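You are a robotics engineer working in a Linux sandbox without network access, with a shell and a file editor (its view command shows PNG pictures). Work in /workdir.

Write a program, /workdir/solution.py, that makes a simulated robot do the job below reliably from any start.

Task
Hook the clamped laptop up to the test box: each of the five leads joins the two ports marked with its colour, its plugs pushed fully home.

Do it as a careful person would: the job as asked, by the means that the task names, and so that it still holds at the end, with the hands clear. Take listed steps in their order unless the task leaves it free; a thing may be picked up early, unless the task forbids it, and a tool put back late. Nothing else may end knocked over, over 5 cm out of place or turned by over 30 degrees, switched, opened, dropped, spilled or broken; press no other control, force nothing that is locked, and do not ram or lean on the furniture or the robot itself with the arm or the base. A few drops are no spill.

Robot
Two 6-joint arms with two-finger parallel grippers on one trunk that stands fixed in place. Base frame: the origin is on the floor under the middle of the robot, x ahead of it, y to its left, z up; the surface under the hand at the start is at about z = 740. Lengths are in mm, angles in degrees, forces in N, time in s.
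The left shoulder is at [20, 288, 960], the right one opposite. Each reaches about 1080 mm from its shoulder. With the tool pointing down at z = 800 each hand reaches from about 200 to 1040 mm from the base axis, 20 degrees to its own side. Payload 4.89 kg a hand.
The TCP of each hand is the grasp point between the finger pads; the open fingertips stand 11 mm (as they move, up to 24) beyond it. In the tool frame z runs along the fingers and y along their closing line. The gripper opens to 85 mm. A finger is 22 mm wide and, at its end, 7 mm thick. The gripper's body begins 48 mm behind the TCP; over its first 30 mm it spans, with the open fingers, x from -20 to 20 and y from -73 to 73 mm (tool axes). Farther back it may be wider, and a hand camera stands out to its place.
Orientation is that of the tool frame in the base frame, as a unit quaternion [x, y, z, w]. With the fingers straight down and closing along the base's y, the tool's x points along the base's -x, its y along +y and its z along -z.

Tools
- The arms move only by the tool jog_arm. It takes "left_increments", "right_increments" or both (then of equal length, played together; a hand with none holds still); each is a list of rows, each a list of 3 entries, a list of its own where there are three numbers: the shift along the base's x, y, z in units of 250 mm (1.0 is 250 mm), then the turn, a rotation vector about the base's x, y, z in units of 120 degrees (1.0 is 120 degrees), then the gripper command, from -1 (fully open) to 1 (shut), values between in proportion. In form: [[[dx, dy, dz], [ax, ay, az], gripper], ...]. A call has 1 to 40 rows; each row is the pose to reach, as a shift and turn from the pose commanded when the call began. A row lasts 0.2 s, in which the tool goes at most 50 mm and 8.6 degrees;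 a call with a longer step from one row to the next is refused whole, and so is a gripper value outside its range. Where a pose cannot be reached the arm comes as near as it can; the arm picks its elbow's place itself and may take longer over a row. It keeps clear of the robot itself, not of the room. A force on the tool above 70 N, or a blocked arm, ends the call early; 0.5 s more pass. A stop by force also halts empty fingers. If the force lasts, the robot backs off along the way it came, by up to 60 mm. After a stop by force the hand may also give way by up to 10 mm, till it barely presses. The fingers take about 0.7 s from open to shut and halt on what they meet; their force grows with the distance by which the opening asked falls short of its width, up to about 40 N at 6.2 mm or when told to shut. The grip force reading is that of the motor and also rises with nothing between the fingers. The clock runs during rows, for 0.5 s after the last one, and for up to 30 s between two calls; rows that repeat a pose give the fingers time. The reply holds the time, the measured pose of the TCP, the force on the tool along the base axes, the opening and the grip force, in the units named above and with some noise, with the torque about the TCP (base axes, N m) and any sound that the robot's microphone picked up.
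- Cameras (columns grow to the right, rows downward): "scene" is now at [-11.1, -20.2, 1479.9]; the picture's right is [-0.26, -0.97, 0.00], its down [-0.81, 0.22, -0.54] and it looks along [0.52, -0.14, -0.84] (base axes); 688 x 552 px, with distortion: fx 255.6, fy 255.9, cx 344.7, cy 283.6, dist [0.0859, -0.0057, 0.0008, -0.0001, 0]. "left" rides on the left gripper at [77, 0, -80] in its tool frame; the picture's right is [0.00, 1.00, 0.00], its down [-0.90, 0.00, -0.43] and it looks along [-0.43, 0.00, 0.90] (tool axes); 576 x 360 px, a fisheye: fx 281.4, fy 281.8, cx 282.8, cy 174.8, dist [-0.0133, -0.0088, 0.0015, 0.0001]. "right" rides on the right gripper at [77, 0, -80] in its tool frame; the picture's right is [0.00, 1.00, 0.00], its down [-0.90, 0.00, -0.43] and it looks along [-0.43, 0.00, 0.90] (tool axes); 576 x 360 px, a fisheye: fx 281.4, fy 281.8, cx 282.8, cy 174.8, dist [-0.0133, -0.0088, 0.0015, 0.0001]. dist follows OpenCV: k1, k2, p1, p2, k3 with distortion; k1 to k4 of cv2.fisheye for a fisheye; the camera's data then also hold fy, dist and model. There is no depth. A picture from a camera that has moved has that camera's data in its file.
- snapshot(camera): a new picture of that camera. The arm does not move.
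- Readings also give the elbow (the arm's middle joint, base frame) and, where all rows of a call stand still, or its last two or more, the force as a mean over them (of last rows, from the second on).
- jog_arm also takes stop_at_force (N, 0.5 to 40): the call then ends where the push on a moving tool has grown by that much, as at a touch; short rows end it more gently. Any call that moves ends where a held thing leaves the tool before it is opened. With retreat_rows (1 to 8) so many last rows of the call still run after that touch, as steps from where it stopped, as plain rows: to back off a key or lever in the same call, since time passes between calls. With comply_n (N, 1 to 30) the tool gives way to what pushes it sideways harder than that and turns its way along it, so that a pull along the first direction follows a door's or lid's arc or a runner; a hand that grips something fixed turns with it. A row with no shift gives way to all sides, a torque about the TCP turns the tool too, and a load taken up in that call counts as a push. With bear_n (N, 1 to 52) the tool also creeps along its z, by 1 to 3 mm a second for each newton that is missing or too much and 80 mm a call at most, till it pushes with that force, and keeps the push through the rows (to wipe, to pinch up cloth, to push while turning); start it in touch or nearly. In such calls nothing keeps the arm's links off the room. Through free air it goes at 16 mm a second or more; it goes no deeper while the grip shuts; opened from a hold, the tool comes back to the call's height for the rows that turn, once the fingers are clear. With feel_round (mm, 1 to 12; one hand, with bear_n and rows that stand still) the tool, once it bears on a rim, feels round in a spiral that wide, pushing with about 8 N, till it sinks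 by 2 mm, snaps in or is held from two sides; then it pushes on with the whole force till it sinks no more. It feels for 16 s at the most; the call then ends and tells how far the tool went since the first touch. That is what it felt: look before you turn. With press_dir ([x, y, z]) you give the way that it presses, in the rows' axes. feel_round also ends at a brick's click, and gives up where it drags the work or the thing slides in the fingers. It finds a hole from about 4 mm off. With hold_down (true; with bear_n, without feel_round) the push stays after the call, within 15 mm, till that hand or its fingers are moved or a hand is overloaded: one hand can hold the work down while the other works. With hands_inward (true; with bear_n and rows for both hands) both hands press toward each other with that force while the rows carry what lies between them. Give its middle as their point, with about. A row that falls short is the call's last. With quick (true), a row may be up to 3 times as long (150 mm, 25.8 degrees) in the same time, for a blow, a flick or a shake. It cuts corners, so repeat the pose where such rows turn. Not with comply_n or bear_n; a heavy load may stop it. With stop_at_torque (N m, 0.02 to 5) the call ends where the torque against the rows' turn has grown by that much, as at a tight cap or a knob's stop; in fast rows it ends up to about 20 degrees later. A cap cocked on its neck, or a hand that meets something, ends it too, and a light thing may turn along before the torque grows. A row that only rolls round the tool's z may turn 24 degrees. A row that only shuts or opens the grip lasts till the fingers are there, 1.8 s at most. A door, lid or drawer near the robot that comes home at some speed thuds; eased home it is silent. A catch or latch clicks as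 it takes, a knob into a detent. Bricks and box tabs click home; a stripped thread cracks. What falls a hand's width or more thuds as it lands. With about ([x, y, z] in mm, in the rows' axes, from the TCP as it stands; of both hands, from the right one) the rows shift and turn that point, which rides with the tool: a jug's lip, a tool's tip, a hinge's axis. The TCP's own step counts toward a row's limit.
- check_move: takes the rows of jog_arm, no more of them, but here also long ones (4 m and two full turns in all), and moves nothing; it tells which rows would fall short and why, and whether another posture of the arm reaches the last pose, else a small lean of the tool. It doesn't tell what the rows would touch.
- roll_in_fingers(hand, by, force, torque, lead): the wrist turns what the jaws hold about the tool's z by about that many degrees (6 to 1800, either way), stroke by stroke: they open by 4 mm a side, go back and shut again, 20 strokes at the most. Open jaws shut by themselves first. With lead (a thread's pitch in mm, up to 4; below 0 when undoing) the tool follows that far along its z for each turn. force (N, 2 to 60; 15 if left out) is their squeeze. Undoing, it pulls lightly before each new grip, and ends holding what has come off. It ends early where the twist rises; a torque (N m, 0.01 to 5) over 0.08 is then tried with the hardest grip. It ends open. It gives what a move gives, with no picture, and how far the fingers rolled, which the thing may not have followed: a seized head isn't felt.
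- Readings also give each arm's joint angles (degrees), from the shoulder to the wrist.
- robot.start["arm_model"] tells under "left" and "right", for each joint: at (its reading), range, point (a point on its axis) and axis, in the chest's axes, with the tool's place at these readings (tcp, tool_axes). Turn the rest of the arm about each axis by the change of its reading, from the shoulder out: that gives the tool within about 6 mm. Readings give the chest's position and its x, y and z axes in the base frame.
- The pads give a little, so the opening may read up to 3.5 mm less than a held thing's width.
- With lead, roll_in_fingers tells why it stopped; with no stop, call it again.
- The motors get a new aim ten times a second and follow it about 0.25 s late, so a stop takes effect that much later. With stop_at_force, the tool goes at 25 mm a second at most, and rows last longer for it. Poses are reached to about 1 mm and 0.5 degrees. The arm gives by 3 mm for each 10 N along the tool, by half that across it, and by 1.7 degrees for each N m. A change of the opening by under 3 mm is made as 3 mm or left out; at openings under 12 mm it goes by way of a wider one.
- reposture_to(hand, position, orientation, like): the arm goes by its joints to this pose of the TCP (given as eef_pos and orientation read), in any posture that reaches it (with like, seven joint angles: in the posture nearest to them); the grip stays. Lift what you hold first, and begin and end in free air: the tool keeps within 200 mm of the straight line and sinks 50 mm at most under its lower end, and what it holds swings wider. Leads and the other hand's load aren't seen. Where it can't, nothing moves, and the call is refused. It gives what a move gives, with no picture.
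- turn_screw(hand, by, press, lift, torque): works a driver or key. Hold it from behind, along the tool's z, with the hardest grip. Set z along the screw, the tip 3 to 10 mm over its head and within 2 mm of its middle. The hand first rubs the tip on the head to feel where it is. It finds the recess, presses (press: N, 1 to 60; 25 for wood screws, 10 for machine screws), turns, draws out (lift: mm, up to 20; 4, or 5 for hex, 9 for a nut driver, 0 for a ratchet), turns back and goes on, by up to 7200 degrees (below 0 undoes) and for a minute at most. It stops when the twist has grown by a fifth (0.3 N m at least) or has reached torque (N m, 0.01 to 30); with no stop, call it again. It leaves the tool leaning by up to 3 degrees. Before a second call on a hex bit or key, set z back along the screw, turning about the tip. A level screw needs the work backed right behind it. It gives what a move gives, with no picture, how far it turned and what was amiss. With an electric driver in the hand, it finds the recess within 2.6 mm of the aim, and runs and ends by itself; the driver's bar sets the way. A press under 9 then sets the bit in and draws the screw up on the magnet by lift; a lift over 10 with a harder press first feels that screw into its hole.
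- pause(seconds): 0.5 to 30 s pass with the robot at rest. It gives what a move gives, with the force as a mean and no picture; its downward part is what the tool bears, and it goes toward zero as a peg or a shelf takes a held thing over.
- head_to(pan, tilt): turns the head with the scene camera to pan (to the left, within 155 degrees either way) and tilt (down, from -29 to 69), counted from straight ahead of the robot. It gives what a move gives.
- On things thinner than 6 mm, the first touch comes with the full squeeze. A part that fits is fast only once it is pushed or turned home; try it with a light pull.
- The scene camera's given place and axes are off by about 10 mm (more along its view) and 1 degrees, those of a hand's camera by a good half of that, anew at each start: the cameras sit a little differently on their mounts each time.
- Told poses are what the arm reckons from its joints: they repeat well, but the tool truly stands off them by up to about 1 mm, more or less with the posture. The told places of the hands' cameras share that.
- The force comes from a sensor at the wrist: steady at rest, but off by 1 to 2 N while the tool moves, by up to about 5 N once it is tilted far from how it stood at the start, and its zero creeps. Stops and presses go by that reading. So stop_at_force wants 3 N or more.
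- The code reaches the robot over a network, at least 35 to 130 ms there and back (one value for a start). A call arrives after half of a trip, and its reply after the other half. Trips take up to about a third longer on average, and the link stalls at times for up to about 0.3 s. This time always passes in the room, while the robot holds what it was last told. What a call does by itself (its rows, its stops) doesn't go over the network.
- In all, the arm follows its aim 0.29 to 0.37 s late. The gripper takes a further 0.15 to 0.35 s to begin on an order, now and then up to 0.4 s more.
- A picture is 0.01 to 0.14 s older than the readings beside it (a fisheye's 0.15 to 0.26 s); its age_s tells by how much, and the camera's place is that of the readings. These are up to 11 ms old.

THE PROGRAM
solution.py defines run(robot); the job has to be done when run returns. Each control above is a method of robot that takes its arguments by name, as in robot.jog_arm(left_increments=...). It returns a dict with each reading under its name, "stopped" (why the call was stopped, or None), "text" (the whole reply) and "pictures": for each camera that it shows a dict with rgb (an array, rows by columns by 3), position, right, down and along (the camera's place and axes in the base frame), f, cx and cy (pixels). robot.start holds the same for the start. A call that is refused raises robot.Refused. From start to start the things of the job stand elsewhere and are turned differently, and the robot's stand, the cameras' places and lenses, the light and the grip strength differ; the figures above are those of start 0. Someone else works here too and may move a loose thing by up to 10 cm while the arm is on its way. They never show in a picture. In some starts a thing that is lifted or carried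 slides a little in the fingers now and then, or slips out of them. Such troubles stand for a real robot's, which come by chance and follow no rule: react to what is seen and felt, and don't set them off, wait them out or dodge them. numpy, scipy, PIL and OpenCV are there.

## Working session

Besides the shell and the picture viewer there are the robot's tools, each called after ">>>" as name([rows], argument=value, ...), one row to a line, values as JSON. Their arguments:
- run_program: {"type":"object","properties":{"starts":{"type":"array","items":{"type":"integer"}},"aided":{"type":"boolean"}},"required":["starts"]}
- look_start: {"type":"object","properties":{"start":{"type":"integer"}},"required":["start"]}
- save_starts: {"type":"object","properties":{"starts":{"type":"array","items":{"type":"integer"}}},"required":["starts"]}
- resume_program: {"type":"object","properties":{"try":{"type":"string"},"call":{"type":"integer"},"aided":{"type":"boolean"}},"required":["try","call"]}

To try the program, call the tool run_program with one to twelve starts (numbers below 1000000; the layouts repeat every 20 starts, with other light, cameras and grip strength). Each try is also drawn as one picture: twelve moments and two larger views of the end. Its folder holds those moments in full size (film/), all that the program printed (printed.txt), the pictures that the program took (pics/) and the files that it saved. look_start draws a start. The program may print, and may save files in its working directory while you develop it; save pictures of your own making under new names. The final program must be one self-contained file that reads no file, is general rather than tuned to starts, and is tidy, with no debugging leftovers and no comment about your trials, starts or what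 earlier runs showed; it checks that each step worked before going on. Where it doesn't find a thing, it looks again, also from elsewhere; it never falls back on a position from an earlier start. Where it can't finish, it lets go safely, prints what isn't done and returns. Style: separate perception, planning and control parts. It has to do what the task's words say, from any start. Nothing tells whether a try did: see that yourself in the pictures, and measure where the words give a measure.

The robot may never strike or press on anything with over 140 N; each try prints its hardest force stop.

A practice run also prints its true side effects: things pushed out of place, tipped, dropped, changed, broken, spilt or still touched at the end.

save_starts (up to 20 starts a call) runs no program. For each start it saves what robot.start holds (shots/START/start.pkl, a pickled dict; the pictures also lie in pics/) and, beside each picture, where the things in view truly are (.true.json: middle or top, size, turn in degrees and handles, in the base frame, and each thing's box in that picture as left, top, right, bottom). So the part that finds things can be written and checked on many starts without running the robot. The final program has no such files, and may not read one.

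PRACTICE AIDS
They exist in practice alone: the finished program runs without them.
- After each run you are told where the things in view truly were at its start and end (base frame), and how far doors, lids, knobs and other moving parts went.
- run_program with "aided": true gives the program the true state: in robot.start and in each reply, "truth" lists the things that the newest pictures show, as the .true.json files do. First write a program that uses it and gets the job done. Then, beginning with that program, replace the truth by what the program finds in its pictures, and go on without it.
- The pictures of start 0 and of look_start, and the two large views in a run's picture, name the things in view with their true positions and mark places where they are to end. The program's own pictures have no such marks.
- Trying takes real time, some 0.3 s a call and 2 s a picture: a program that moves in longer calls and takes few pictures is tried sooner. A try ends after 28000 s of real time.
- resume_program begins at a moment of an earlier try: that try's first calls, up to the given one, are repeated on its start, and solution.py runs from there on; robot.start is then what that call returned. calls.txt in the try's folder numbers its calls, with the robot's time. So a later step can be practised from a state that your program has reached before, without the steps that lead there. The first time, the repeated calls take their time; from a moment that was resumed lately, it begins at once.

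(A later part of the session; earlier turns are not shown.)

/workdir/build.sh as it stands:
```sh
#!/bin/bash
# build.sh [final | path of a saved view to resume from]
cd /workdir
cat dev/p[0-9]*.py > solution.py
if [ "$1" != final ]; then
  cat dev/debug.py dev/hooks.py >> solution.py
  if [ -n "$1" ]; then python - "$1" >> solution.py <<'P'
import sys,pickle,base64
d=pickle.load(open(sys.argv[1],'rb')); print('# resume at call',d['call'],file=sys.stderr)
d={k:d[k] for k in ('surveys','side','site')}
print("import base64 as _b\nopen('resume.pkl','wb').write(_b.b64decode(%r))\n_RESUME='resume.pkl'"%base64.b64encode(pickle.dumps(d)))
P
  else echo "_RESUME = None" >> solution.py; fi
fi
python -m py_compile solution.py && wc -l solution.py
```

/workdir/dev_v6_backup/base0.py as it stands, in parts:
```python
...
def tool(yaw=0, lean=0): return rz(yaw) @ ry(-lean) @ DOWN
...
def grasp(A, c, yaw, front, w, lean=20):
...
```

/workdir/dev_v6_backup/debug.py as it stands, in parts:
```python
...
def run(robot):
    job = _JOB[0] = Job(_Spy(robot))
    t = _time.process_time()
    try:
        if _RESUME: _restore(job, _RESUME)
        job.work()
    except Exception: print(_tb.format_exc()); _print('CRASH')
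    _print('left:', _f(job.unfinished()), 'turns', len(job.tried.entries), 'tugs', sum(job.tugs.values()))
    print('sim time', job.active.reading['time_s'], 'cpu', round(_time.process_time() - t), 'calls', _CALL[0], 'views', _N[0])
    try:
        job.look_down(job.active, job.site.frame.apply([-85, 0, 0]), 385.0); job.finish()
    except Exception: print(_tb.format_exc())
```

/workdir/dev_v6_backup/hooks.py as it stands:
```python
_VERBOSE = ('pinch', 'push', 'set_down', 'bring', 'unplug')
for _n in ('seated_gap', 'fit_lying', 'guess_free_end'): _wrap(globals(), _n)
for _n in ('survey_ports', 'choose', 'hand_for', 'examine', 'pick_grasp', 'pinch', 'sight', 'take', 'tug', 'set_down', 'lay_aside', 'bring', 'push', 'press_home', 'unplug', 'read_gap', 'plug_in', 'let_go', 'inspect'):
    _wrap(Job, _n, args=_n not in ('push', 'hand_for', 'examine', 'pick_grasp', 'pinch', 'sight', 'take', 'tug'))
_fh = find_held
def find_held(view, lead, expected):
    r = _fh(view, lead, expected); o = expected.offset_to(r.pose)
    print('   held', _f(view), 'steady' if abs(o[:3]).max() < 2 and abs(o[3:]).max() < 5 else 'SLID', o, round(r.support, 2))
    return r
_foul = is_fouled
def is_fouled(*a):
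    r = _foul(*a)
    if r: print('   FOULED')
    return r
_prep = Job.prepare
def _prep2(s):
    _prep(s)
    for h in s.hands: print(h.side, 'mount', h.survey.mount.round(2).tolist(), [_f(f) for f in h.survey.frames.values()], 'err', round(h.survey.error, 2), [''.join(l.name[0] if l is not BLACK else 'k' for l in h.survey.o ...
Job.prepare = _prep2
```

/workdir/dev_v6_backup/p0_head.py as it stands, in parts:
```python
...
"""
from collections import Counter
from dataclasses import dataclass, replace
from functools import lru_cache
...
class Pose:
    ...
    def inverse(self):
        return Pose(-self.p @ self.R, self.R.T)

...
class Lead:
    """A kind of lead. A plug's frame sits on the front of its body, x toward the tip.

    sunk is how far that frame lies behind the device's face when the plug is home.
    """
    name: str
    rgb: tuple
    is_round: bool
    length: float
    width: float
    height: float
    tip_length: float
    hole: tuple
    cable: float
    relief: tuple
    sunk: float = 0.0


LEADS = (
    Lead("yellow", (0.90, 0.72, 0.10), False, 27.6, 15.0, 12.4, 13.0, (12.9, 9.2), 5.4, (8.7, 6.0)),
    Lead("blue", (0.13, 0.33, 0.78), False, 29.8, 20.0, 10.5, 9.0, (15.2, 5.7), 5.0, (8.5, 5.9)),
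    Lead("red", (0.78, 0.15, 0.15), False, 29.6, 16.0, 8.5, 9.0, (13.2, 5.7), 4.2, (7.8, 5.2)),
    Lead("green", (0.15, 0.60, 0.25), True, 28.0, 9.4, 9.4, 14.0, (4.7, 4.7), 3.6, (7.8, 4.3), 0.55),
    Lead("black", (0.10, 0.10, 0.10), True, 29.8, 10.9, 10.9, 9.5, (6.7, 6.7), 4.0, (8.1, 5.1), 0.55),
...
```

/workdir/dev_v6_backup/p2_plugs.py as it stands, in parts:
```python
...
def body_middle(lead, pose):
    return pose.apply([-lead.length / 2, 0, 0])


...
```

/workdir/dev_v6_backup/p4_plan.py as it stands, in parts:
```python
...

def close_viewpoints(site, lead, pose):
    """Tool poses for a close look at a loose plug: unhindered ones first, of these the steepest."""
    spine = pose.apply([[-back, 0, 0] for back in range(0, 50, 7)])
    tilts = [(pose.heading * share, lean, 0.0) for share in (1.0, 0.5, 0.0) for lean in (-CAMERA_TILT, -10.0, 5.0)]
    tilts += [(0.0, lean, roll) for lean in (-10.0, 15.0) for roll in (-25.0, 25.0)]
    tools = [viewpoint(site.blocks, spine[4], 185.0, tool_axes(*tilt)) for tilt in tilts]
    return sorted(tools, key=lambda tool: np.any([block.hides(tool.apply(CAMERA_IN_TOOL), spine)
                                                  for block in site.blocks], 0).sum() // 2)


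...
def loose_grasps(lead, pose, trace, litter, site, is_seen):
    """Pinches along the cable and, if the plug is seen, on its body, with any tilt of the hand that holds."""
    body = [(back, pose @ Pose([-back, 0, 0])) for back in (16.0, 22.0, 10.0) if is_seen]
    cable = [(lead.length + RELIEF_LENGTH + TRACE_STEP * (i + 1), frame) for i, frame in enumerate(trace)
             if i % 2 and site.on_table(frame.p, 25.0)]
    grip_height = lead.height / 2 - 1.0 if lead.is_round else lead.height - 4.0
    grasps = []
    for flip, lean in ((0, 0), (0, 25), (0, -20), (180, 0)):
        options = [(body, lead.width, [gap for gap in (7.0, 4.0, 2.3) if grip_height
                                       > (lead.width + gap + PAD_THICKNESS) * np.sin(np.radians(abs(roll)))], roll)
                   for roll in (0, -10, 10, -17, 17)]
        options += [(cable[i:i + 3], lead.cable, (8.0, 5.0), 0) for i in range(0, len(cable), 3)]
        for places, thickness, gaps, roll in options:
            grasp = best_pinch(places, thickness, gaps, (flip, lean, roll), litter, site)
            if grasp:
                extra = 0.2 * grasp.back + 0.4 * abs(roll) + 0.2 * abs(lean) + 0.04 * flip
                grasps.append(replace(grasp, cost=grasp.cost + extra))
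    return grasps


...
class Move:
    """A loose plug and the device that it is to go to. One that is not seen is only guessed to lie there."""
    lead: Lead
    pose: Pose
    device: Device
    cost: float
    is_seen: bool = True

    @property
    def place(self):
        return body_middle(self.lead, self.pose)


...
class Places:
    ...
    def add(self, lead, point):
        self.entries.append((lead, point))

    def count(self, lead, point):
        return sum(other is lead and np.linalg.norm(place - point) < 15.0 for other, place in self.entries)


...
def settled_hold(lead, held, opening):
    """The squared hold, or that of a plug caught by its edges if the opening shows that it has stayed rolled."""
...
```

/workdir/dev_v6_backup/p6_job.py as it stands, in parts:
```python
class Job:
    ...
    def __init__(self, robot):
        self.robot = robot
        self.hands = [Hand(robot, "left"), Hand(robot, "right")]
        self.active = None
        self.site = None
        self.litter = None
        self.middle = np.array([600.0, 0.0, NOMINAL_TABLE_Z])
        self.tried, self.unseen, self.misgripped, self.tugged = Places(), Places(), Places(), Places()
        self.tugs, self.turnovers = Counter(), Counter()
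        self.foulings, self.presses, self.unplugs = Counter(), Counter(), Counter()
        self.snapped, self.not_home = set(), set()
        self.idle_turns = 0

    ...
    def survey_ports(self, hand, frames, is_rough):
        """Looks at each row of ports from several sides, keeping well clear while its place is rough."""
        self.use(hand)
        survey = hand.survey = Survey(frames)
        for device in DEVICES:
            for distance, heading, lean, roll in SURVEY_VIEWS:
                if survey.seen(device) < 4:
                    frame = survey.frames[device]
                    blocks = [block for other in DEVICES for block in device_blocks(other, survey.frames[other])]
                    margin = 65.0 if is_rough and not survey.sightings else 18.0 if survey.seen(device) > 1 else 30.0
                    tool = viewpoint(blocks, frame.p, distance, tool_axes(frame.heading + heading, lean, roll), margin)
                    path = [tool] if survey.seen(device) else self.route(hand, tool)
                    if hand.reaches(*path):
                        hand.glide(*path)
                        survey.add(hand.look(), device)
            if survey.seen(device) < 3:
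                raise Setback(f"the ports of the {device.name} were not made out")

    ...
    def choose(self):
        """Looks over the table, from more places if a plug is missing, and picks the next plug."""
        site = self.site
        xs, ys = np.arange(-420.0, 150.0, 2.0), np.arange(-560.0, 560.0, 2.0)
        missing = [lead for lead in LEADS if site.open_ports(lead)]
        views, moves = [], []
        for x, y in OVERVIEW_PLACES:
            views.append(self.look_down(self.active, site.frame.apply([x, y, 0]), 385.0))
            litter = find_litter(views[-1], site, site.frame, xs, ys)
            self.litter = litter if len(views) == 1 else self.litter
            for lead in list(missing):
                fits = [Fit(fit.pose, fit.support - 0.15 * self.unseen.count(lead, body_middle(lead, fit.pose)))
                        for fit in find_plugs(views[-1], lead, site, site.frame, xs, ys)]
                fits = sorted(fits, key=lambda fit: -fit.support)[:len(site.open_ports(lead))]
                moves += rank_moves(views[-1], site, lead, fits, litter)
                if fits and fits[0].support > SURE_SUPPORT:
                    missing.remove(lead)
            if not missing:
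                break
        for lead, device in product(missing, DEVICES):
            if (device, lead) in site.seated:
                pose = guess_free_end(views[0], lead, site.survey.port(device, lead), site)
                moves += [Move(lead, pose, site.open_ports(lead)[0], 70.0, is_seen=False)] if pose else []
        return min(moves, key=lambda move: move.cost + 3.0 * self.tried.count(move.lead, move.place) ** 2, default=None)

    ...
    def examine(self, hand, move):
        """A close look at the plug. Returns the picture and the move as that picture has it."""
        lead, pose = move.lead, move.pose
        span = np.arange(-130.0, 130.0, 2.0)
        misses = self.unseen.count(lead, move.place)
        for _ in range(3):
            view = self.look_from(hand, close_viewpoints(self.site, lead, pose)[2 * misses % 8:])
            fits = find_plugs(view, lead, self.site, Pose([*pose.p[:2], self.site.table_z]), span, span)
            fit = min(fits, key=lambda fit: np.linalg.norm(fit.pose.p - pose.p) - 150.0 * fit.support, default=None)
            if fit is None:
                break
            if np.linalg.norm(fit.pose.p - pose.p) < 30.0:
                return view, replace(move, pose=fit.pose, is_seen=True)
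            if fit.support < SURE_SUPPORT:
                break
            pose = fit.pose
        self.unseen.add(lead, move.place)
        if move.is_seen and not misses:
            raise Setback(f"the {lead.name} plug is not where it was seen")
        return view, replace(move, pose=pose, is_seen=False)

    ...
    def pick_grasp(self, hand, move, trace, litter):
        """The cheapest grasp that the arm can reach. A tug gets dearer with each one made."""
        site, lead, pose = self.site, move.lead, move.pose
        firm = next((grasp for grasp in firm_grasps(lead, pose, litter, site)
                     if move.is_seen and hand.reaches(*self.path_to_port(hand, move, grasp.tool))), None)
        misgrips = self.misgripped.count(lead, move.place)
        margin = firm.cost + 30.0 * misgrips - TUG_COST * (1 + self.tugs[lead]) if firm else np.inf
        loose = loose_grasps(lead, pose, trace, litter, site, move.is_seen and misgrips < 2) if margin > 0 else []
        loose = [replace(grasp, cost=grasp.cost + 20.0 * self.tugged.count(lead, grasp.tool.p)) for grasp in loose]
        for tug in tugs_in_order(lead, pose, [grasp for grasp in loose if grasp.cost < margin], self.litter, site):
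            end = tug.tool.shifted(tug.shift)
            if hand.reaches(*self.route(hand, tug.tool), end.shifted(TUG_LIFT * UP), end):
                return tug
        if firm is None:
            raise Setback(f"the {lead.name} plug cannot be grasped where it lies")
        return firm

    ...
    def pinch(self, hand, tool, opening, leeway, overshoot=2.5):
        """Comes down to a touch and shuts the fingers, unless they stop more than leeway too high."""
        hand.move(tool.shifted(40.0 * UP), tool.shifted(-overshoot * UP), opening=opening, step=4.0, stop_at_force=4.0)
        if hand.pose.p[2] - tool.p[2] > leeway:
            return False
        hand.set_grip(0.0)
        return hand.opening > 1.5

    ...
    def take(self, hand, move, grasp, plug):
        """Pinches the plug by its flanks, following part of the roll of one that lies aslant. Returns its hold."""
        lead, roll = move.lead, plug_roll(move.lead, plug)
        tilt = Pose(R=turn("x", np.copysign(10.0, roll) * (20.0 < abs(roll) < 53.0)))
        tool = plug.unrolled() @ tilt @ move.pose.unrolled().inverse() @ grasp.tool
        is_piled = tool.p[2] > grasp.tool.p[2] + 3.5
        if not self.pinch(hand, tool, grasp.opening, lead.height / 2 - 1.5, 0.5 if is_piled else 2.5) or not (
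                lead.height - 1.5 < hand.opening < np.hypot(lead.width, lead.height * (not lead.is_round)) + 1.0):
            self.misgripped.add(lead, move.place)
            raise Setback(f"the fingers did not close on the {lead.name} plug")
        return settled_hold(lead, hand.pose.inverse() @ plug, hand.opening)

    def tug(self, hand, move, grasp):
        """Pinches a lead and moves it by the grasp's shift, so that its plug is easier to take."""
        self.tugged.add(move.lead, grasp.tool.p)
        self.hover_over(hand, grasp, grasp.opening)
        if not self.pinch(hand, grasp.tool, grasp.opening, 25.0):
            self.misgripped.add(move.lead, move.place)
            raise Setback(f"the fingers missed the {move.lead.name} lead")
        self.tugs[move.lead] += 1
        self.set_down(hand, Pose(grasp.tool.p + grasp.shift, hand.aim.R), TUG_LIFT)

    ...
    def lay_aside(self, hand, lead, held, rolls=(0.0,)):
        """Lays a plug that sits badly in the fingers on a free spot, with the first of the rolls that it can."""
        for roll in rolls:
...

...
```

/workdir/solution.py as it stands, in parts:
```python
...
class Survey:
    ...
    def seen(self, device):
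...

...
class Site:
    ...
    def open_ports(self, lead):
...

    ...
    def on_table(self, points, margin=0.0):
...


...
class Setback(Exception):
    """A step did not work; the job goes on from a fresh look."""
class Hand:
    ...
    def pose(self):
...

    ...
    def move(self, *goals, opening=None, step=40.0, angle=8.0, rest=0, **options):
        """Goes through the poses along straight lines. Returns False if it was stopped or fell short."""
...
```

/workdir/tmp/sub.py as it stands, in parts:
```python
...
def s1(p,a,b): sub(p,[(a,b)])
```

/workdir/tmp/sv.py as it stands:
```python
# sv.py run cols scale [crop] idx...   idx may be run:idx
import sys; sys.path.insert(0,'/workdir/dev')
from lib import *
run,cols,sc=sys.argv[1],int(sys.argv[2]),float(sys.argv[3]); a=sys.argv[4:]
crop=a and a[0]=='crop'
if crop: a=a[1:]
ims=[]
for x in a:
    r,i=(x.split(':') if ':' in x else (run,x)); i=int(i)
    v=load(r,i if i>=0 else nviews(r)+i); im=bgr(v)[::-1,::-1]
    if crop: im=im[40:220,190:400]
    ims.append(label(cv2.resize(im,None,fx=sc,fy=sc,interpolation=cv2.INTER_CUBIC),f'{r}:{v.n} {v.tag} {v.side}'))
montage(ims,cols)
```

View /workdir/tmp/a.png

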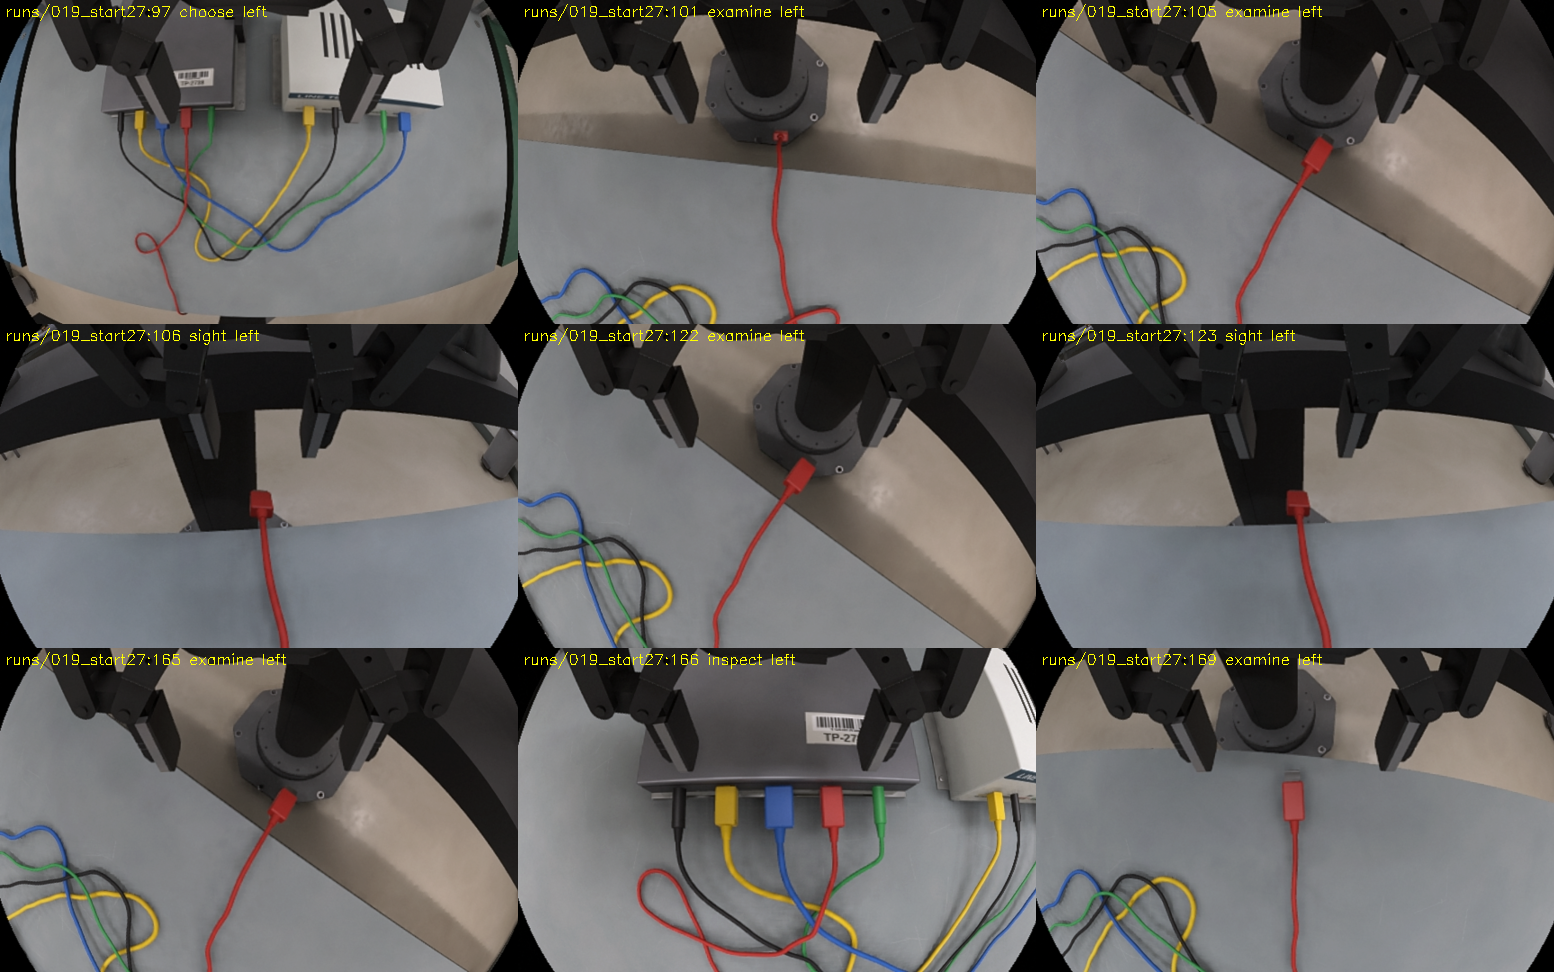

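```bash
cd /workdir; grep -E "ranks v[0-9]+ red|choose  ->|pick_grasp|set_down|plug_in .* \[|Trying|lay_aside" runs/019_start27/log.txt | awk '/guess|False\)/{exit} {print}' | tail -42 | cut -c1-140
```

```text
   choose  -> Move(green [436.5 -88.7 744.3][-84.9  -0.1  -0. ] box 63.69 True)
   pick_grasp  -> Grasp([422.4  56.8 763.4][ 88.1   0.  180. ] 13.60 150.00 47.14 [-75.  129.9   0. ])
#429 set_down left [347.4 186.7 763.4][ 87.9  -0.  179.8] 20.00
      ranks v68 red (348,-44,-96) 0.73=82 (416,-0,-179) 0.48=138
   choose  -> Move(green [400.4  51.  744.3][-60.    0.1  -0. ] box 66.98 True)
   pick_grasp  -> Grasp([391.6  67.4 765.3][118.8  13.  180. ] 14.00 15.50 92.72 None)
Trying again: the fingers did not close on the green plug
      ranks v71 red (345,-44,-101) 0.82=74 (519,152,29) 0.48=120
   choose  -> Move(green [403.   49.  744.3][-65.9   0.1  -0. ] box 66.48 True)
   pick_grasp  -> Grasp([399.8  57.5 763.4][113.7   0.  180. ] 14.00 10.00 15.18 [-53.6  45.    0. ])
#461 set_down left [346.2 102.5 763.4][113.8   0.  180. ] 20.00
      ranks v73 red (289,69,-127) 0.46=151
      ranks v74 red (280,91,-162) 0.60=112 (470,8,-150) 0.49=128
      ranks v75 red (432,50,54) 0.72=87 (271,48,-121) 0.55=120
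   choose  -> Move(green [351.   91.9 744.3][-66.3   0.   -0. ] box 73.22 True)
   pick_grasp  -> Grasp([332.4 134.7 763.4][110.5   0.  180. ] 19.60 46.00 14.20 [12.2 68.9  0. ])
#488 set_down left [344.6 203.6 763.4][110.6   0.1 179.9] 20.00
      ranks v77 red (301,99,-155) 0.52=118 (503,181,35) 0.48=121
      ranks v78 red (461,8,-145) 0.50=128 (398,133,23) 0.47=128
      ranks v79 red (432,50,54) 0.62=106 (274,44,-115) 0.55=120
      ranks v80 red (503,181,35) 0.48=121
   choose  -> Move(green [363.5 156.2 744.3][-65.6   0.   -0. ] box 63.85 True)
   pick_grasp  -> Grasp([354.5 178.8 765. ][ 112.6   13.  -180. ] 23.40 15.50 1.71 None)
#530 plug_in left box green [-14.9   0.3  25.4][ 179.9  -13.  -180. ]
      ranks v85 red (392,-14,128) 0.56=124 (292,105,139) 0.47=139
      ranks v86 red (400,-26,130) 0.63=111 (286,126,120) 0.45=141
      ranks v87 red (427,-54,-56) 0.78=89 (297,100,157) 0.55=121
   choose  -> Move(red [426.9 -53.5 743.8][-56.2  -0.1  -0. ] laptop 88.73 True)
   pick_grasp  -> Grasp([457.4  32.  763.4][ 24.7   0.  180. ] 14.20 127.60 61.45 [-26.  147.7   0. ])
#564 set_down left [431.4 179.7 763.4][  24.6   -0.  -179.9] 20.00
      ranks v89 red (456,87,-35) 0.86=78 (299,79,-179) 0.52=124
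   choose  -> Move(red [455.5  86.8 743.9][-35.5  -0.1   0.1] laptop 77.72 True)
   pick_grasp  -> Grasp([441.7  96.7 764.5][145.6  13.  180. ] 30.00 15.50 1.71 None)
#585 set_down left [413.2 117.7 762.7][ 118.7    0.1 -179.9] 20.00
      ranks v92 red (437,72,-54) 0.86=80
   choose  -> Move(red [437.2  72.2 743.9][-53.8   0.1   0.1] laptop 80.13 True)
   pick_grasp  -> Grasp([427.6  86.2 764.8][125.5  13.  180. ] 26.00 15.50 2.40 None)
#613 plug_in left laptop red [-15.4  -0.3  22.9][-179.3  -12.9 -157.6]
      ranks v97 red (302,80,-173) 0.55=106
      ranks v98 red 
      ranks v99 red (563,64,-180) 0.47=94
      ranks v100 red 
```

```bash
cd /workdir; awk '/guess_free_end/{f=1} f' runs/019_start23/log.txt | grep -E "ranks.*black|choose  ->|examine|pick_grasp|fit_lying|pinch|Trying|set_down|plug_in .* \[" | sed -n 1,75p | cut -c1-140; echo; grep -E -A12 "^#4[0-9][0-9] bring" runs/019_start22/log.txt | grep -E "bring|held|STOP|op " | tail -30 | cut -c1-150
```

```text
   choose  -> Move(yellow [556.7  75.9 746.6][-78.5   0.   -0.1] box 52.48 True)
   examine  -> [v26, Move(yellow [557.3  75.2 746.6][-78.5  -0.2   0.1] box 52.48 True)]
   pick_grasp  -> Grasp([553.3  94.9 766.1][101.5  13.  180. ] 19.60 15.50 5.22 None)
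   fit_lying yellow -> Fit([557.5  75.2 746.6][-78.6   0.2   0.1] 0.96)
   pinch  -> True
#124 plug_in left box yellow [-14.5  -0.1  23.8][-179.8  -12.5  179.8]
      ranks v30 black 
      ranks v31 black 
      ranks v32 black (478,149,-68) 0.49=87
      ranks v33 black 
   choose  -> Move(yellow [602.3  72.5 746.6][-92.6   0.1   1.1] laptop 33.32 True)
   examine  -> [v34, Move(yellow [601.2  72.1 746.6][-94.1  -0.1   0.2] laptop 33.32 True)]
   pick_grasp  -> Grasp([602.7  91.9 765.4][ 85.9  13.  180. ] 29.00 15.50 13.51 None)
   fit_lying yellow -> Fit([601.7  71.9 746.7][-93.7  -0.4   2.1] 0.74)
   pinch  -> True
#166 plug_in left laptop yellow [-14.7   0.1  24.1][-179.9  -12.8 -179.8]
      ranks v38 black 
      ranks v39 black (566,312,29) 0.58=58
      ranks v40 black (467,175,123) 0.53=78
      ranks v41 black (477,158,-72) 0.58=67
   choose  -> Move(black [565.9 312.2 745.9][28.7 -0.   0. ] box 58.24 True)
Trying again: the black plug is not where it was seen
      ranks v43 black (478,250,-127) 0.48=87
      ranks v44 black (488,257,-136) 0.54=74
      ranks v45 black (469,173,123) 0.50=83
      ranks v46 black (469,248,-126) 0.45=93
   choose  -> Move(blue [475.7 -36.9 745.7][112.9  -0.    0.9] box 66.34 True)
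   examine  -> [v47, Move(blue [474.8 -35.1 745.4][112.3  -0.6   0.3] box 66.34 True)]
   pick_grasp  -> Grasp([482.4 -53.7 765.1][-67.7  13.  180. ] 34.00 15.50 1.71 None)
   fit_lying blue -> Fit([474.8 -34.6 746.2][111.9  -0.2  -0.6] 0.88)
   pinch  -> True
#227 plug_in right box blue [-14.7   0.4  24.2][ 179.7  -12.8 -180. ]
      ranks v51 black 
      ranks v52 black (562,310,29) 0.42=90
      ranks v53 black (465,177,124) 0.52=81
      ranks v54 black (479,156,-72) 0.53=78
   choose  -> Move(blue [431.8 -54.7 745.7][109.1  -0.    0.4] laptop 47.17 True)
   examine  -> [v55, Move(blue [431.5 -53.8 745.4][110.   -0.4  -0.4] laptop 47.17 True)]
   pick_grasp  -> Grasp([438.3 -72.6 765.1][ -70.   13. -180.] 34.00 15.50 1.71 None)
   fit_lying blue -> Fit([431.5 -53.4 745.9][110.    0.5  -1.9] 0.90)
   pinch  -> True
#270 plug_in right laptop blue [-15.1   0.2  24.1][ 179.7  -13.  -180. ]
      ranks v59 black (476,252,-133) 0.51=81
      ranks v60 black (482,251,-134) 0.50=82
      ranks v61 black (479,151,-70) 0.50=83
      ranks v62 black (617,227,5) 0.55=57
   choose  -> Move(black [617.4 226.6 745.9][ 5.3 -0.   0. ] box 56.82 True)
Trying again: the black plug is not where it was seen
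      ranks v64 black 
      ranks v65 black (488,259,-142) 0.54=73
      ranks v66 black (472,163,138) 0.55=74
      ranks v67 black (477,160,-71) 0.58=68
   choose  -> Move(black [476.8 160.4 745.9][-70.9   0.1   0. ] box 68.17 True)
   examine  -> [v68, Move(black [467.6 173.9 745.9][133.3  -0.   -0. ] box 68.17 True)]
   pick_grasp  -> Grasp([507.8 134.4 764.3][148.3   0.  180. ] 14.00 55.80 90.74 [ -26.  -147.7    0. ])
   pinch  -> False
Trying again: the fingers missed the black lead
      ranks v69 black 
      ranks v70 black (490,259,-141) 0.56=69
      ranks v71 black (480,147,-70) 0.50=84
      ranks v72 black (472,247,-127) 0.54=76
   choose  -> Move(black [490.  259.4 745.9][-141.    0.   -0.] box 68.74 True)
   examine  -> [v73, Move(black [484.9 256.  745.9][-136.6   -0.     0. ] box 68.74 True)]
   pick_grasp  -> Grasp([505.7 275.7 766.1][ 43.4  13.  180. ] 17.90 24.00 163.49 None)
   fit_lying black -> Fit([485.5 255.8 752.2][-134.8   21.4    3.4] 0.32)
Trying again: the black plug does not lie as it seemed to
      ranks v75 black (476,252,-131) 0.46=90
      ranks v76 black (566,312,28) 0.47=80
      ranks v77 black (478,149,-70) 0.48=88
      ranks v78 black (476,252,-132) 0.47=88
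   choose  -> Move(black [296.8  44.7 745.9][171.2   0.    0. ] box 70.00 False)
   examine  -> [v79, Move(black [296.8  44.7 745.9][171.2   0.    0. ] box 70.00 False)]
   pick_grasp  -> Grasp([344.2  37.5 764.2][ -5.8   0.  180. ] 20.00 47.80 21.29 [120.   0.   0.])
   pinch  -> True
#371 set_down right [464.2  37.5 764.2][  -5.8   -0.1 -180. ] 20.00

      #419 to [407.  119.1 777.8] at [406.8 118.7 778. ] F [-0.5  0.4 -1.2] M [-0.1, -0.07, 0.0] op 16.0 36.0 
      #420 to [407.  119.1 873. ] at [406.9 119.2 873.2] F [-0.9  0.6 -1.1] M [-0.12, -0.14, -0.01] op 16.0 35.8 
      #421 to [ 520.9 -220.5  873. ] at [ 520.6 -219.9  872.9] F [-0.3  1.8  0.8] M [-0.23, 0.0, -0.04] op 16.0 35.6 
      #422 to [ 551.9 -220.4  873. ] at [ 552.  -220.8  872.8] F [-0.3  1.4  0.5] M [-0.19, -0.02, -0.03] op 16.0 35.2 
      #423 to [ 551.9 -220.4  803. ] at [ 552.1 -220.7  803.4] F [-0.3  1.5  1.1] M [-0.2, -0.03, -0.02] op 16.0 35.6 
      #424 to [ 551.9 -220.4  803. ] at [ 552.  -220.6  803.3] F [-0.1  1.3  1.2] M [-0.17, -0.02, -0.01] op 16.0 36.3 
   held v72 steady [-0.3 -0.2 -0.3  0.2  0.3  0.5] 0.75
   bring  -> [-23.1  -0.2  27.2][ 179.5  -13.1 -179.7]
      #427 to [ 568.6 -219.8  803.2] at [ 568.  -219.9  803.4] F [-3.4  1.4  1. ] M [-0.2, -0.09, -0.03] op 16.0 35.6 
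#448 bring right box blue [-15.1  -0.   24. ][180.  -12.7 180. ]
      #449 to [ 423.6 -301.8  768. ] at [ 423.  -301.9  768. ] F [-0.3  0.  -0.7] M [0.0, -0.04, 0.01] op 20.0 35.9 
      #450 to [ 417.2 -322.8  768. ] at [ 416.7 -322.4  768. ] F [ 0.  -0.4 -0.5] M [0.07, 0.01, 0.03] op 20.0 36.1 
      #451 to [ 417.2 -322.8  777. ] at [ 417.1 -322.3  776.9] F [-0.1 -0.5 -0.9] M [0.08, -0.02, 0.01] op 20.0 35.9 
      #452 to [ 417.2 -322.8  872.1] at [ 416.8 -322.6  872.1] F [ 0.1 -0.4 -1.1] M [0.06, 0.02, 0.04] op 20.0 35.3 
      #453 to [ 530.9 -300.7  872.1] at [ 530.4 -300.9  872.1] F [ 0.2 -1.  -0.7] M [0.09, 0.01, 0.05] op 20.0 36.1 
      #454 to [ 561.9 -300.6  872.1] at [ 561.5 -300.8  871.7] F [-0.3 -1.  -0.8] M [0.1, -0.08, 0.05] op 20.0 36.1 
      #455 to [ 561.9 -300.6  802.1] at [ 561.4 -300.5  802.1] F [ 0.3 -0.7 -0.3] M [0.07, 0.03, 0.06] op 20.0 35.5 
      #456 to [ 561.9 -300.6  802.1] at [ 561.3 -300.5  802.1] F [ 0.5 -0.8 -0.3] M [0.07, 0.03, 0.05] op 20.0 36.3 
   held v77 steady [ 0.3 -0.2  0.2  0.   0.   0.3] 0.85
   bring  -> [-15.4  -0.2  23.9][ 179.7  -12.7 -179.9]
      #459 to [ 578.2 -300.2  801.9] at [ 577.3 -299.8  802.1] F [-3.3 -1.  -0.2] M [0.08, 0.04, 0.05] op 20.0 36.0 
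#479 bring right laptop blue [-14.8   0.   25.3][180.  -12.3 180. ]
      #480 to [ 376.3 -286.4  768.1] at [ 375.9 -286.   765.9] F [-0.1 -0.4 -0.1] M [0.04, 0.03, 0.04] op 20.0 35.8 STOP
      #481 to [ 376.3 -286.4  765.1] at [ 376.  -286.1  765.9] F [ 0.1 -0.2  2.6] M [0.04, 0.08, 0.03] op 20.0 35.6 
      #483 to [ 376.3 -286.4  786.7] at [ 375.5 -286.   786.9] F [ 0.1 -0.4 -0.9] M [0.07, 0.02, 0.03] op 20.0 35.9 
      #484 to [ 377.1 -285.7  786.7] at [ 376.7 -285.9  786.8] F [ 0.1 -0.3 -0.8] M [0.07, 0.03, 0.03] op 20.0 35.7 
      #485 to [ 377.1 -285.7  768.2] at [ 377.  -286.   768.4] F [ 0.3 -0.4 -0.5] M [0.08, 0.04, 0.05] op 20.0 35.8 
      #486 to [ 377.1 -285.7  768.2] at [ 377.  -286.   768.4] F [ 0.1 -0.5 -0.3] M [0.1, 0.03, 0.06] op 30.0 0.0 
      #487 to [ 374.9 -290.6  817.7] at [ 374.9 -290.4  817.9] F [-0.2 -0.3 -0.7] M [0.05, -0.03, 0.02] op 30.0 0.1 
      #489 to [ 374.9 -290.6  899.9] at [ 374.2 -290.3  899.9] F [-0.2 -0.6 -0.5] M [0.08, -0.02, 0.03] op 30.0 0.1 
```

```bash
cd /workdir; python tmp/sv.py runs/019_start23 3 0.9 15 18 22 23 30 68 73 79 80;  awk '/guess_free_end/{exit} {print}' runs/019_start23/log.txt | grep -E "ranks.*black|choose  ->|pick_grasp|Trying|set_down|plug_in .* \[" | cut -c1-140; grep -A3 -E "^#5[0-9][0-9] bring|held v8[0-9]" runs/019_start22/log.txt | grep -E "held|bring" | cut -c1-140
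```

```text
      ranks v17 black (333,85,90) 0.92=47 (603,113,-93) 0.57=79
   choose  -> Move(black [333.2  85.4 745.9][90.  -0.1 -0. ] laptop 46.58 True)
   pick_grasp  -> Grasp([332.4  65.7 765.7][-89.3  13.  180. ] 24.90 15.50 1.71 None)
#78 plug_in right laptop black [-14.8   0.1  24.6][ 179.9  -12.8 -180. ]
      ranks v22 black (602,109,-95) 0.53=61
      ranks v23 black 
      ranks v24 black 
      ranks v25 black 
#501 bring right laptop blue [-15.8  -0.   24.7][180.  -12.7 180. ]
   held v85 SLID [  1.8   0.3   1.1  -1.5 -19.5   1.4] 0.89
   bring  -> [-17.8   0.3  24.1][178.4   6.8 178.6]
#577 bring right laptop blue [-15.3   0.   24.4][180.  -13.1 180. ]
   held v89 steady [-0.2  0.2  0.  -0.2 -2.   0.3] 0.93
   bring  -> [-15.2   0.2  24.4][179.7 -11.1 179.9]
```

View /workdir/tmp/a.png

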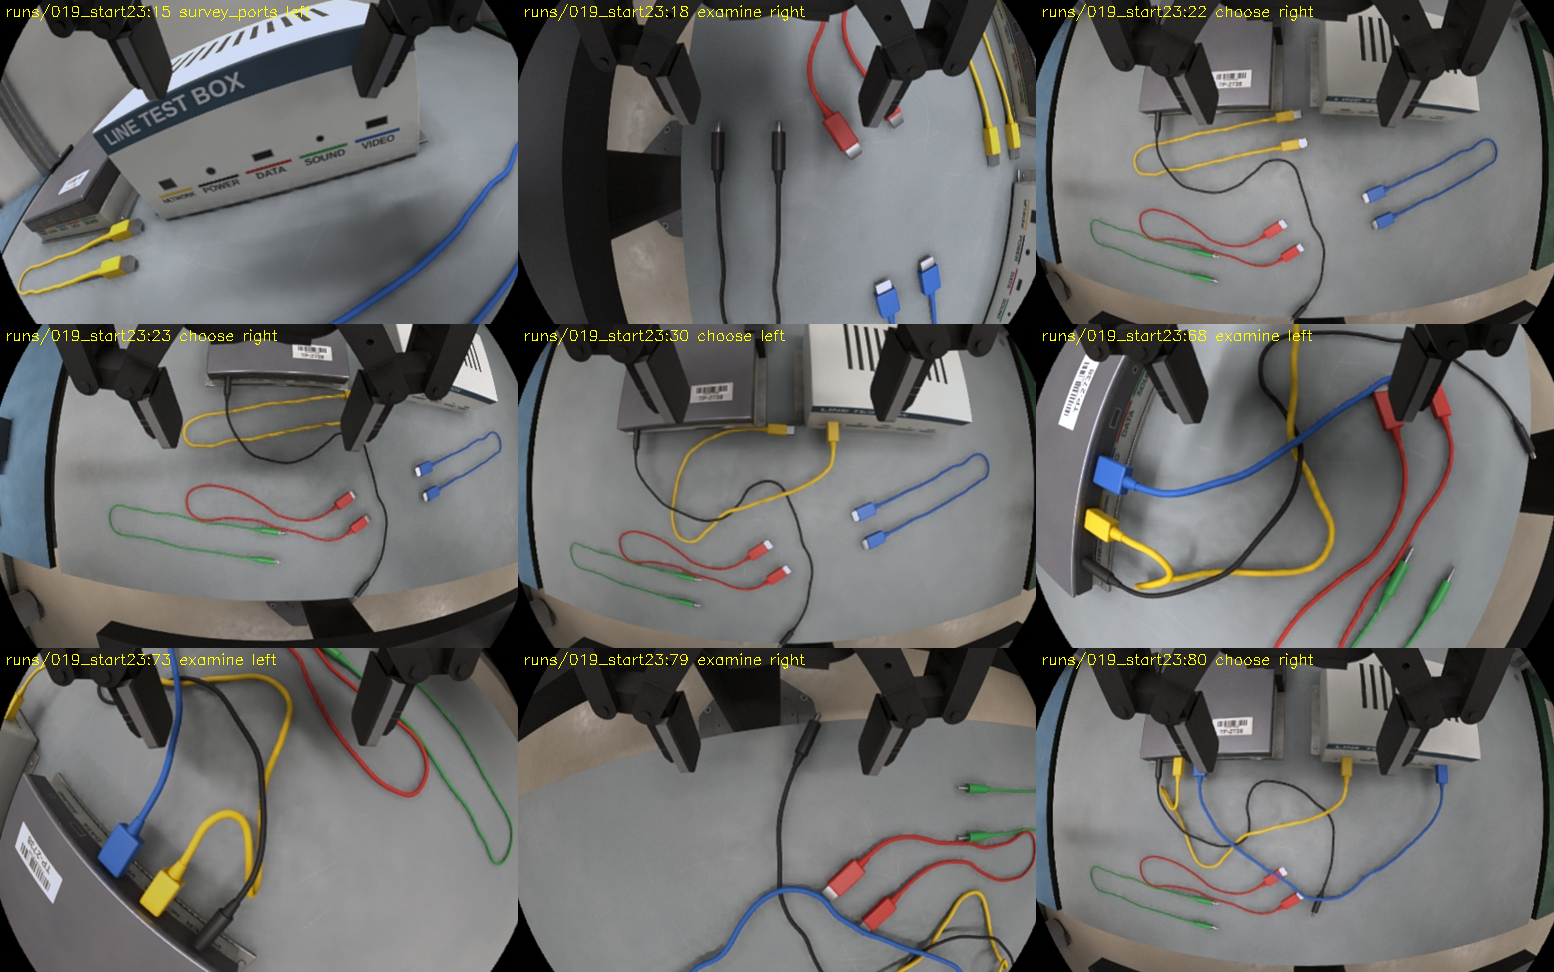

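```bash
cd /workdir; python - <<'P'
import sys; sys.path.insert(0,'tmp')
from sub import *
s1('dev/p0_head.py','from collections import Counter\n','from collections import Counter, defaultdict\n')
s1('dev/p0_head.py','''    sunk: float = 0.0

''','''    sunk: float = 0.0

    @property
    def grip_height(self):
        """How far over the table the fingertips may stay and still catch the lying plug."""
        return self.height / 2 - 1.0 if self.is_round else self.height - 4.0

''')
s1('dev/p4_plan.py','''    grip_height = lead.height / 2 - 1.0 if lead.is_round else lead.height - 4.0
''','')
s1('dev/p4_plan.py','(7.0, 4.0, 2.3) if grip_height','(7.0, 4.0, 2.3) if lead.grip_height')
s1('dev/p4_plan.py','def close_viewpoints(site, lead, pose):','def close_viewpoints(site, pose):')
s1('dev/p4_plan.py','''    """A loose plug and the device that it is to go to. One that is not seen is only guessed to lie there."""''',
 '''    """A loose plug and the device that it is to go to.

    One that is not seen to lie on the table is only guessed to be there, and is drawn in by its cable.
    """''')
p='dev/p6_job.py'
s1(p,'close_viewpoints(self.site, lead, pose)','close_viewpoints(self.site, pose)')
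s1(p,'self.tugs, self.turnovers = Counter(), Counter()','self.tugs, self.turnovers = defaultdict(list), Counter()')
s1(p,'''            if survey.seen(device) < 3:
''','''            if survey.seen(device) < 3 or survey.error > 1.0:
''')
s1(p,'site.open_ports(lead)[0], 70.0, is_seen=False)','site.open_ports(lead)[0], 58.0, is_seen=False)')
s1(p,'''                return view, replace(move, pose=fit.pose, is_seen=True)
''','''                return view, replace(move, pose=fit.pose, is_seen=self.site.on_table(body_middle(lead, fit.pose), 8.0))
''')
s1(p,'''        """The cheapest grasp that the arm can reach. A tug gets dearer with each one made."""''',
 '''        """The cheapest grasp that the arm can reach. A tug gets dearer with each one made, most of all the same one."""''')
s1(p,'TUG_COST * (1 + self.tugs[lead])','TUG_COST * (1 + len(self.tugs[lead]))')
s1(p,'''        loose = [replace(grasp, cost=grasp.cost + 20.0 * self.tugged.count(lead, grasp.tool.p)) for grasp in loose]
''','''        for grasp in loose:
            grasp.cost += 20.0 * self.tugged.count(lead, grasp.tool.p)
            grasp.cost += 8.0 * sum(abs(grasp.back - back) < 12.0 for back in self.tugs[lead])
''')
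s1(p,'self.tugs[move.lead] += 1','self.tugs[move.lead].append(grasp.back)')
s1(p,'''        if not self.pinch(hand, tool, grasp.opening, lead.height / 2 - 1.5, 0.5 if is_piled else 2.5) or not (''',
'''        if not self.pinch(hand, tool, grasp.opening, lead.grip_height, 0.5 if is_piled else 2.5) or not (''')
s1(p,'''        return settled_hold(lead, hand.pose.inverse() @ plug, hand.opening)
''','''        held = settled_hold(lead, hand.pose.inverse() @ plug, hand.opening)
        if hand.aim.p[2] - tool.p[2] > lead.height / 2 - 1.5:
            self.misgripped.add(lead, move.place)
            self.lay_aside(hand, lead, held)
            raise Setback(f"the fingers caught only the top of the {lead.name} plug")
        return held
''')
s=open('dev/p2_plugs.py').read().rstrip('\n')+'\n\n\n'; open('dev/p2_plugs.py','w').write(s)
s1('dev/debug.py',"sum(job.tugs.values())","sum(map(len, job.tugs.values()))")
P
./build.sh final; awk 'length>120{print FILENAME": "FNR": "length}' solution.py; grep -n -B4 "^# ---- The table" solution.py; ./build.sh runs/019_start30/v115.pkl
```

```text
1896 solution.py
800-            best = fit if fit.support > best.support + 0.04 else best
801-    return best
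802-
803-
804:# ---- The table with its leads ------------------------------------------------
2008 solution.py# resume at call 697
```

>>> resume_program(try="019_start30", call=697)

```text
start 30: the program ran to its end; ended at 1383 s after 109 calls; force stops 0; side effects: none; picture: runs/020_start30/film.png
truly, at the start (base frame, mm): black power lead middle [369.0, -176.0, 743.0]; black power plug middle [369.0, -16.0, 745.0], turned 9.0 degrees; black power plug middle [321.0, -23.0, 745.0], turned 9.0 degrees; yellow network lead middle [512.0, 261.0, 744.0]; yellow network plug middle [544.0, 103.0, 746.0], turned -177.0 degrees; yellow network plug middle [496.0, 100.0, 746.0], turned -177.0 degrees; blue video lead middle [440.0, -215.0, 743.0]; blue video plug middle [460.0, -56.0, 745.0], turned 2.0 degrees; blue video plug middle [412.0, -57.0, 745.0], turned 2.0 degrees; red data lead middle [534.0, 153.0, 742.0]; red data plug middle [547.0, -7.0, 744.0], turned 175.0 degrees; red data plug middle [499.0, -3.0, 744.0], turned 176.0 degrees; green sound lead middle [422.0, 218.0, 742.0]; green sound plug middle [445.0, 57.0, 745.0], turned 179.0 degrees; green sound plug middle [397.0, 58.0, 745.0], turned 179.0 degrees
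truly, at the end (base frame, mm): black power lead middle [478.0, -11.0, 756.0]; black power plug middle [589.0, -130.0, 781.0], turned -89.0 degrees; black power plug middle [589.0, 200.0, 782.0], turned -88.0 degrees; yellow network lead middle [462.0, 37.0, 760.0]; yellow network plug middle [592.0, -90.0, 782.0], turned -90.0 degrees; yellow network plug middle [592.0, 163.0, 782.0], turned -89.0 degrees; blue video lead middle [468.0, -63.0, 760.0]; blue video plug middle [589.0, -250.0, 782.0], turned -91.0 degrees; blue video plug middle [589.0, 125.0, 782.0], turned -89.0 degrees; red data lead middle [486.0, -2.0, 756.0]; red data plug middle [589.0, 86.0, 782.0], turned -89.0 degrees; red data plug middle [589.0, -170.0, 782.0], turned -91.0 degrees; green sound lead middle [454.0, -87.0, 759.0]; green sound plug middle [593.0, 49.0, 782.0], turned -90.0 degrees; green sound plug middle [593.0, -210.0, 782.0], turned -90.0 degrees; slim battery pack middle [440.0, -843.0, 756.0], turned -90.0 degrees
left: [] turns 3 tugs 0
```

```bash
cd /workdir; ls runs | tail -3; grep -E "choose  ->|pick_grasp|pinch|Trying|take|lay_aside|set_down|plug_in .* \[|STOP" runs/020_start30/log.txt | cut -c1-150; ./build.sh runs/019_start27/v102.pkl
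```

```text
019_start30
019_start31
020_start30
   choose  -> Move(yellow [443.3 333.9 746.2][-84.1  -0.    0.2] laptop 71.55 True)
   pick_grasp  -> Grasp([443.2 351.3 765.3][  94.8   13.  -180. ] 25.00 15.50 2.40 None)
      #12 to [443.1 351.  762.9] at [443.3 351.4 771.1] F [ 0.2 -0.2  0.9] M [0.09, 0.02, 0.0] op 25.2 0.1 STOP
   pinch  -> True
#13 lay_aside left yellow [-14.2  -0.   28.8][180.  -13.6 180. ]
#14 set_down left [390.7 261.  770.8][ 94.5  13.6 180. ] 20.28
Trying again: the fingers caught only the top of the yellow plug
   choose  -> Move(yellow [388.2 246.2 746.3][-88.7   0.1  -0.4] laptop 78.45 True)
   pick_grasp  -> Grasp([391.9 258.6 765. ][ 90.  13. 180.] 29.00 15.50 1.71 None)
      #34 to [391.9 258.2 762.6] at [392.4 258.  765.5] F [-0.4 -0.4  0.6] M [0.04, -0.06, 0.02] op 29.2 0.0 STOP
   pinch  -> True
   take  -> [-15.   -0.   23.7][180.  -13.2 180. ]
#44 plug_in left laptop yellow [-15.4   0.3  23.5][179.6 -13.  179.8]
   choose  -> Move(yellow [281.  201.4 746.1][-178.9    0.2   -0.2] box 65.54 True)
   pick_grasp  -> Grasp([303.  200.9 765. ][  4.9  13.  180. ] 29.00 15.50 1.71 None)
      #69 to [301.9 200.9 762. ] at [302.3 200.6 765.2] F [-0.1 -1.4  0.1] M [0.18, -0.05, -0.02] op 28.8 0.1 STOP
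   pinch  -> True
   take  -> [-14.9  -0.   24.3][180. -13. 180.]
#80 plug_in left box yellow [-16.    0.5  23.6][179.5 -10.5 179.9]
2008 solution.py# resume at call 659
```

>>> resume_program(try="019_start27", call=659)

```text
start 27: the program ran to its end; ended at 1281 s after 69 calls; force stops 0; side effects: none; picture: runs/021_start27/film.png
truly, at the start (base frame, mm): black power lead middle [366.0, -395.0, 743.0]; black power plug middle [396.0, -240.0, 745.0], turned -7.0 degrees; black power plug middle [364.0, -234.0, 745.0], turned -6.0 degrees; yellow network lead middle [606.0, 178.0, 743.0]; yellow network plug middle [600.0, 13.0, 746.0], turned 149.0 degrees; yellow network plug middle [559.0, 38.0, 746.0], turned 149.0 degrees; blue video lead middle [470.0, -273.0, 743.0]; blue video plug middle [578.0, -155.0, 745.0], turned -34.0 degrees; blue video plug middle [538.0, -129.0, 745.0], turned -34.0 degrees; red data lead middle [463.0, 23.0, 744.0]; red data plug middle [380.0, -114.0, 744.0], turned 140.0 degrees; red data plug middle [343.0, -83.0, 744.0], turned 140.0 degrees; green sound lead middle [469.0, 79.0, 742.0]; green sound plug middle [482.0, -83.0, 745.0], turned 175.0 degrees; green sound plug middle [434.0, -79.0, 745.0], turned 176.0 degrees
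truly, at the end (base frame, mm): black power lead middle [511.0, -22.0, 759.0]; black power plug middle [640.0, -180.0, 782.0], turned -91.0 degrees; black power plug middle [640.0, 150.0, 782.0], turned -88.0 degrees; yellow network lead middle [517.0, -15.0, 754.0]; yellow network plug middle [642.0, 113.0, 782.0], turned -89.0 degrees; yellow network plug middle [642.0, -140.0, 782.0], turned -91.0 degrees; blue video lead middle [517.0, -111.0, 760.0]; blue video plug middle [639.0, -300.0, 782.0], turned -92.0 degrees; blue video plug middle [639.0, 75.0, 782.0], turned -89.0 degrees; red data lead middle [516.0, -92.0, 766.0]; red data plug middle [639.0, 36.0, 782.0], turned 92.0 degrees; red data plug middle [639.0, -220.0, 782.0], turned 90.0 degrees; green sound lead middle [522.0, -80.0, 757.0]; green sound plug middle [643.0, -1.0, 782.0], turned -90.0 degrees; green sound plug middle [643.0, -260.0, 782.0], turned -90.0 degrees
left: [] turns 2 tugs 1
```

```bash
cd /workdir; ./build.sh final; cp solution.py tmp/final_v7.py; tail -8 solution.py
```

```text
1896 solution.py


def run(robot):
    job = Job(robot)
    try:
        job.work()
    finally:
        job.finish()
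```

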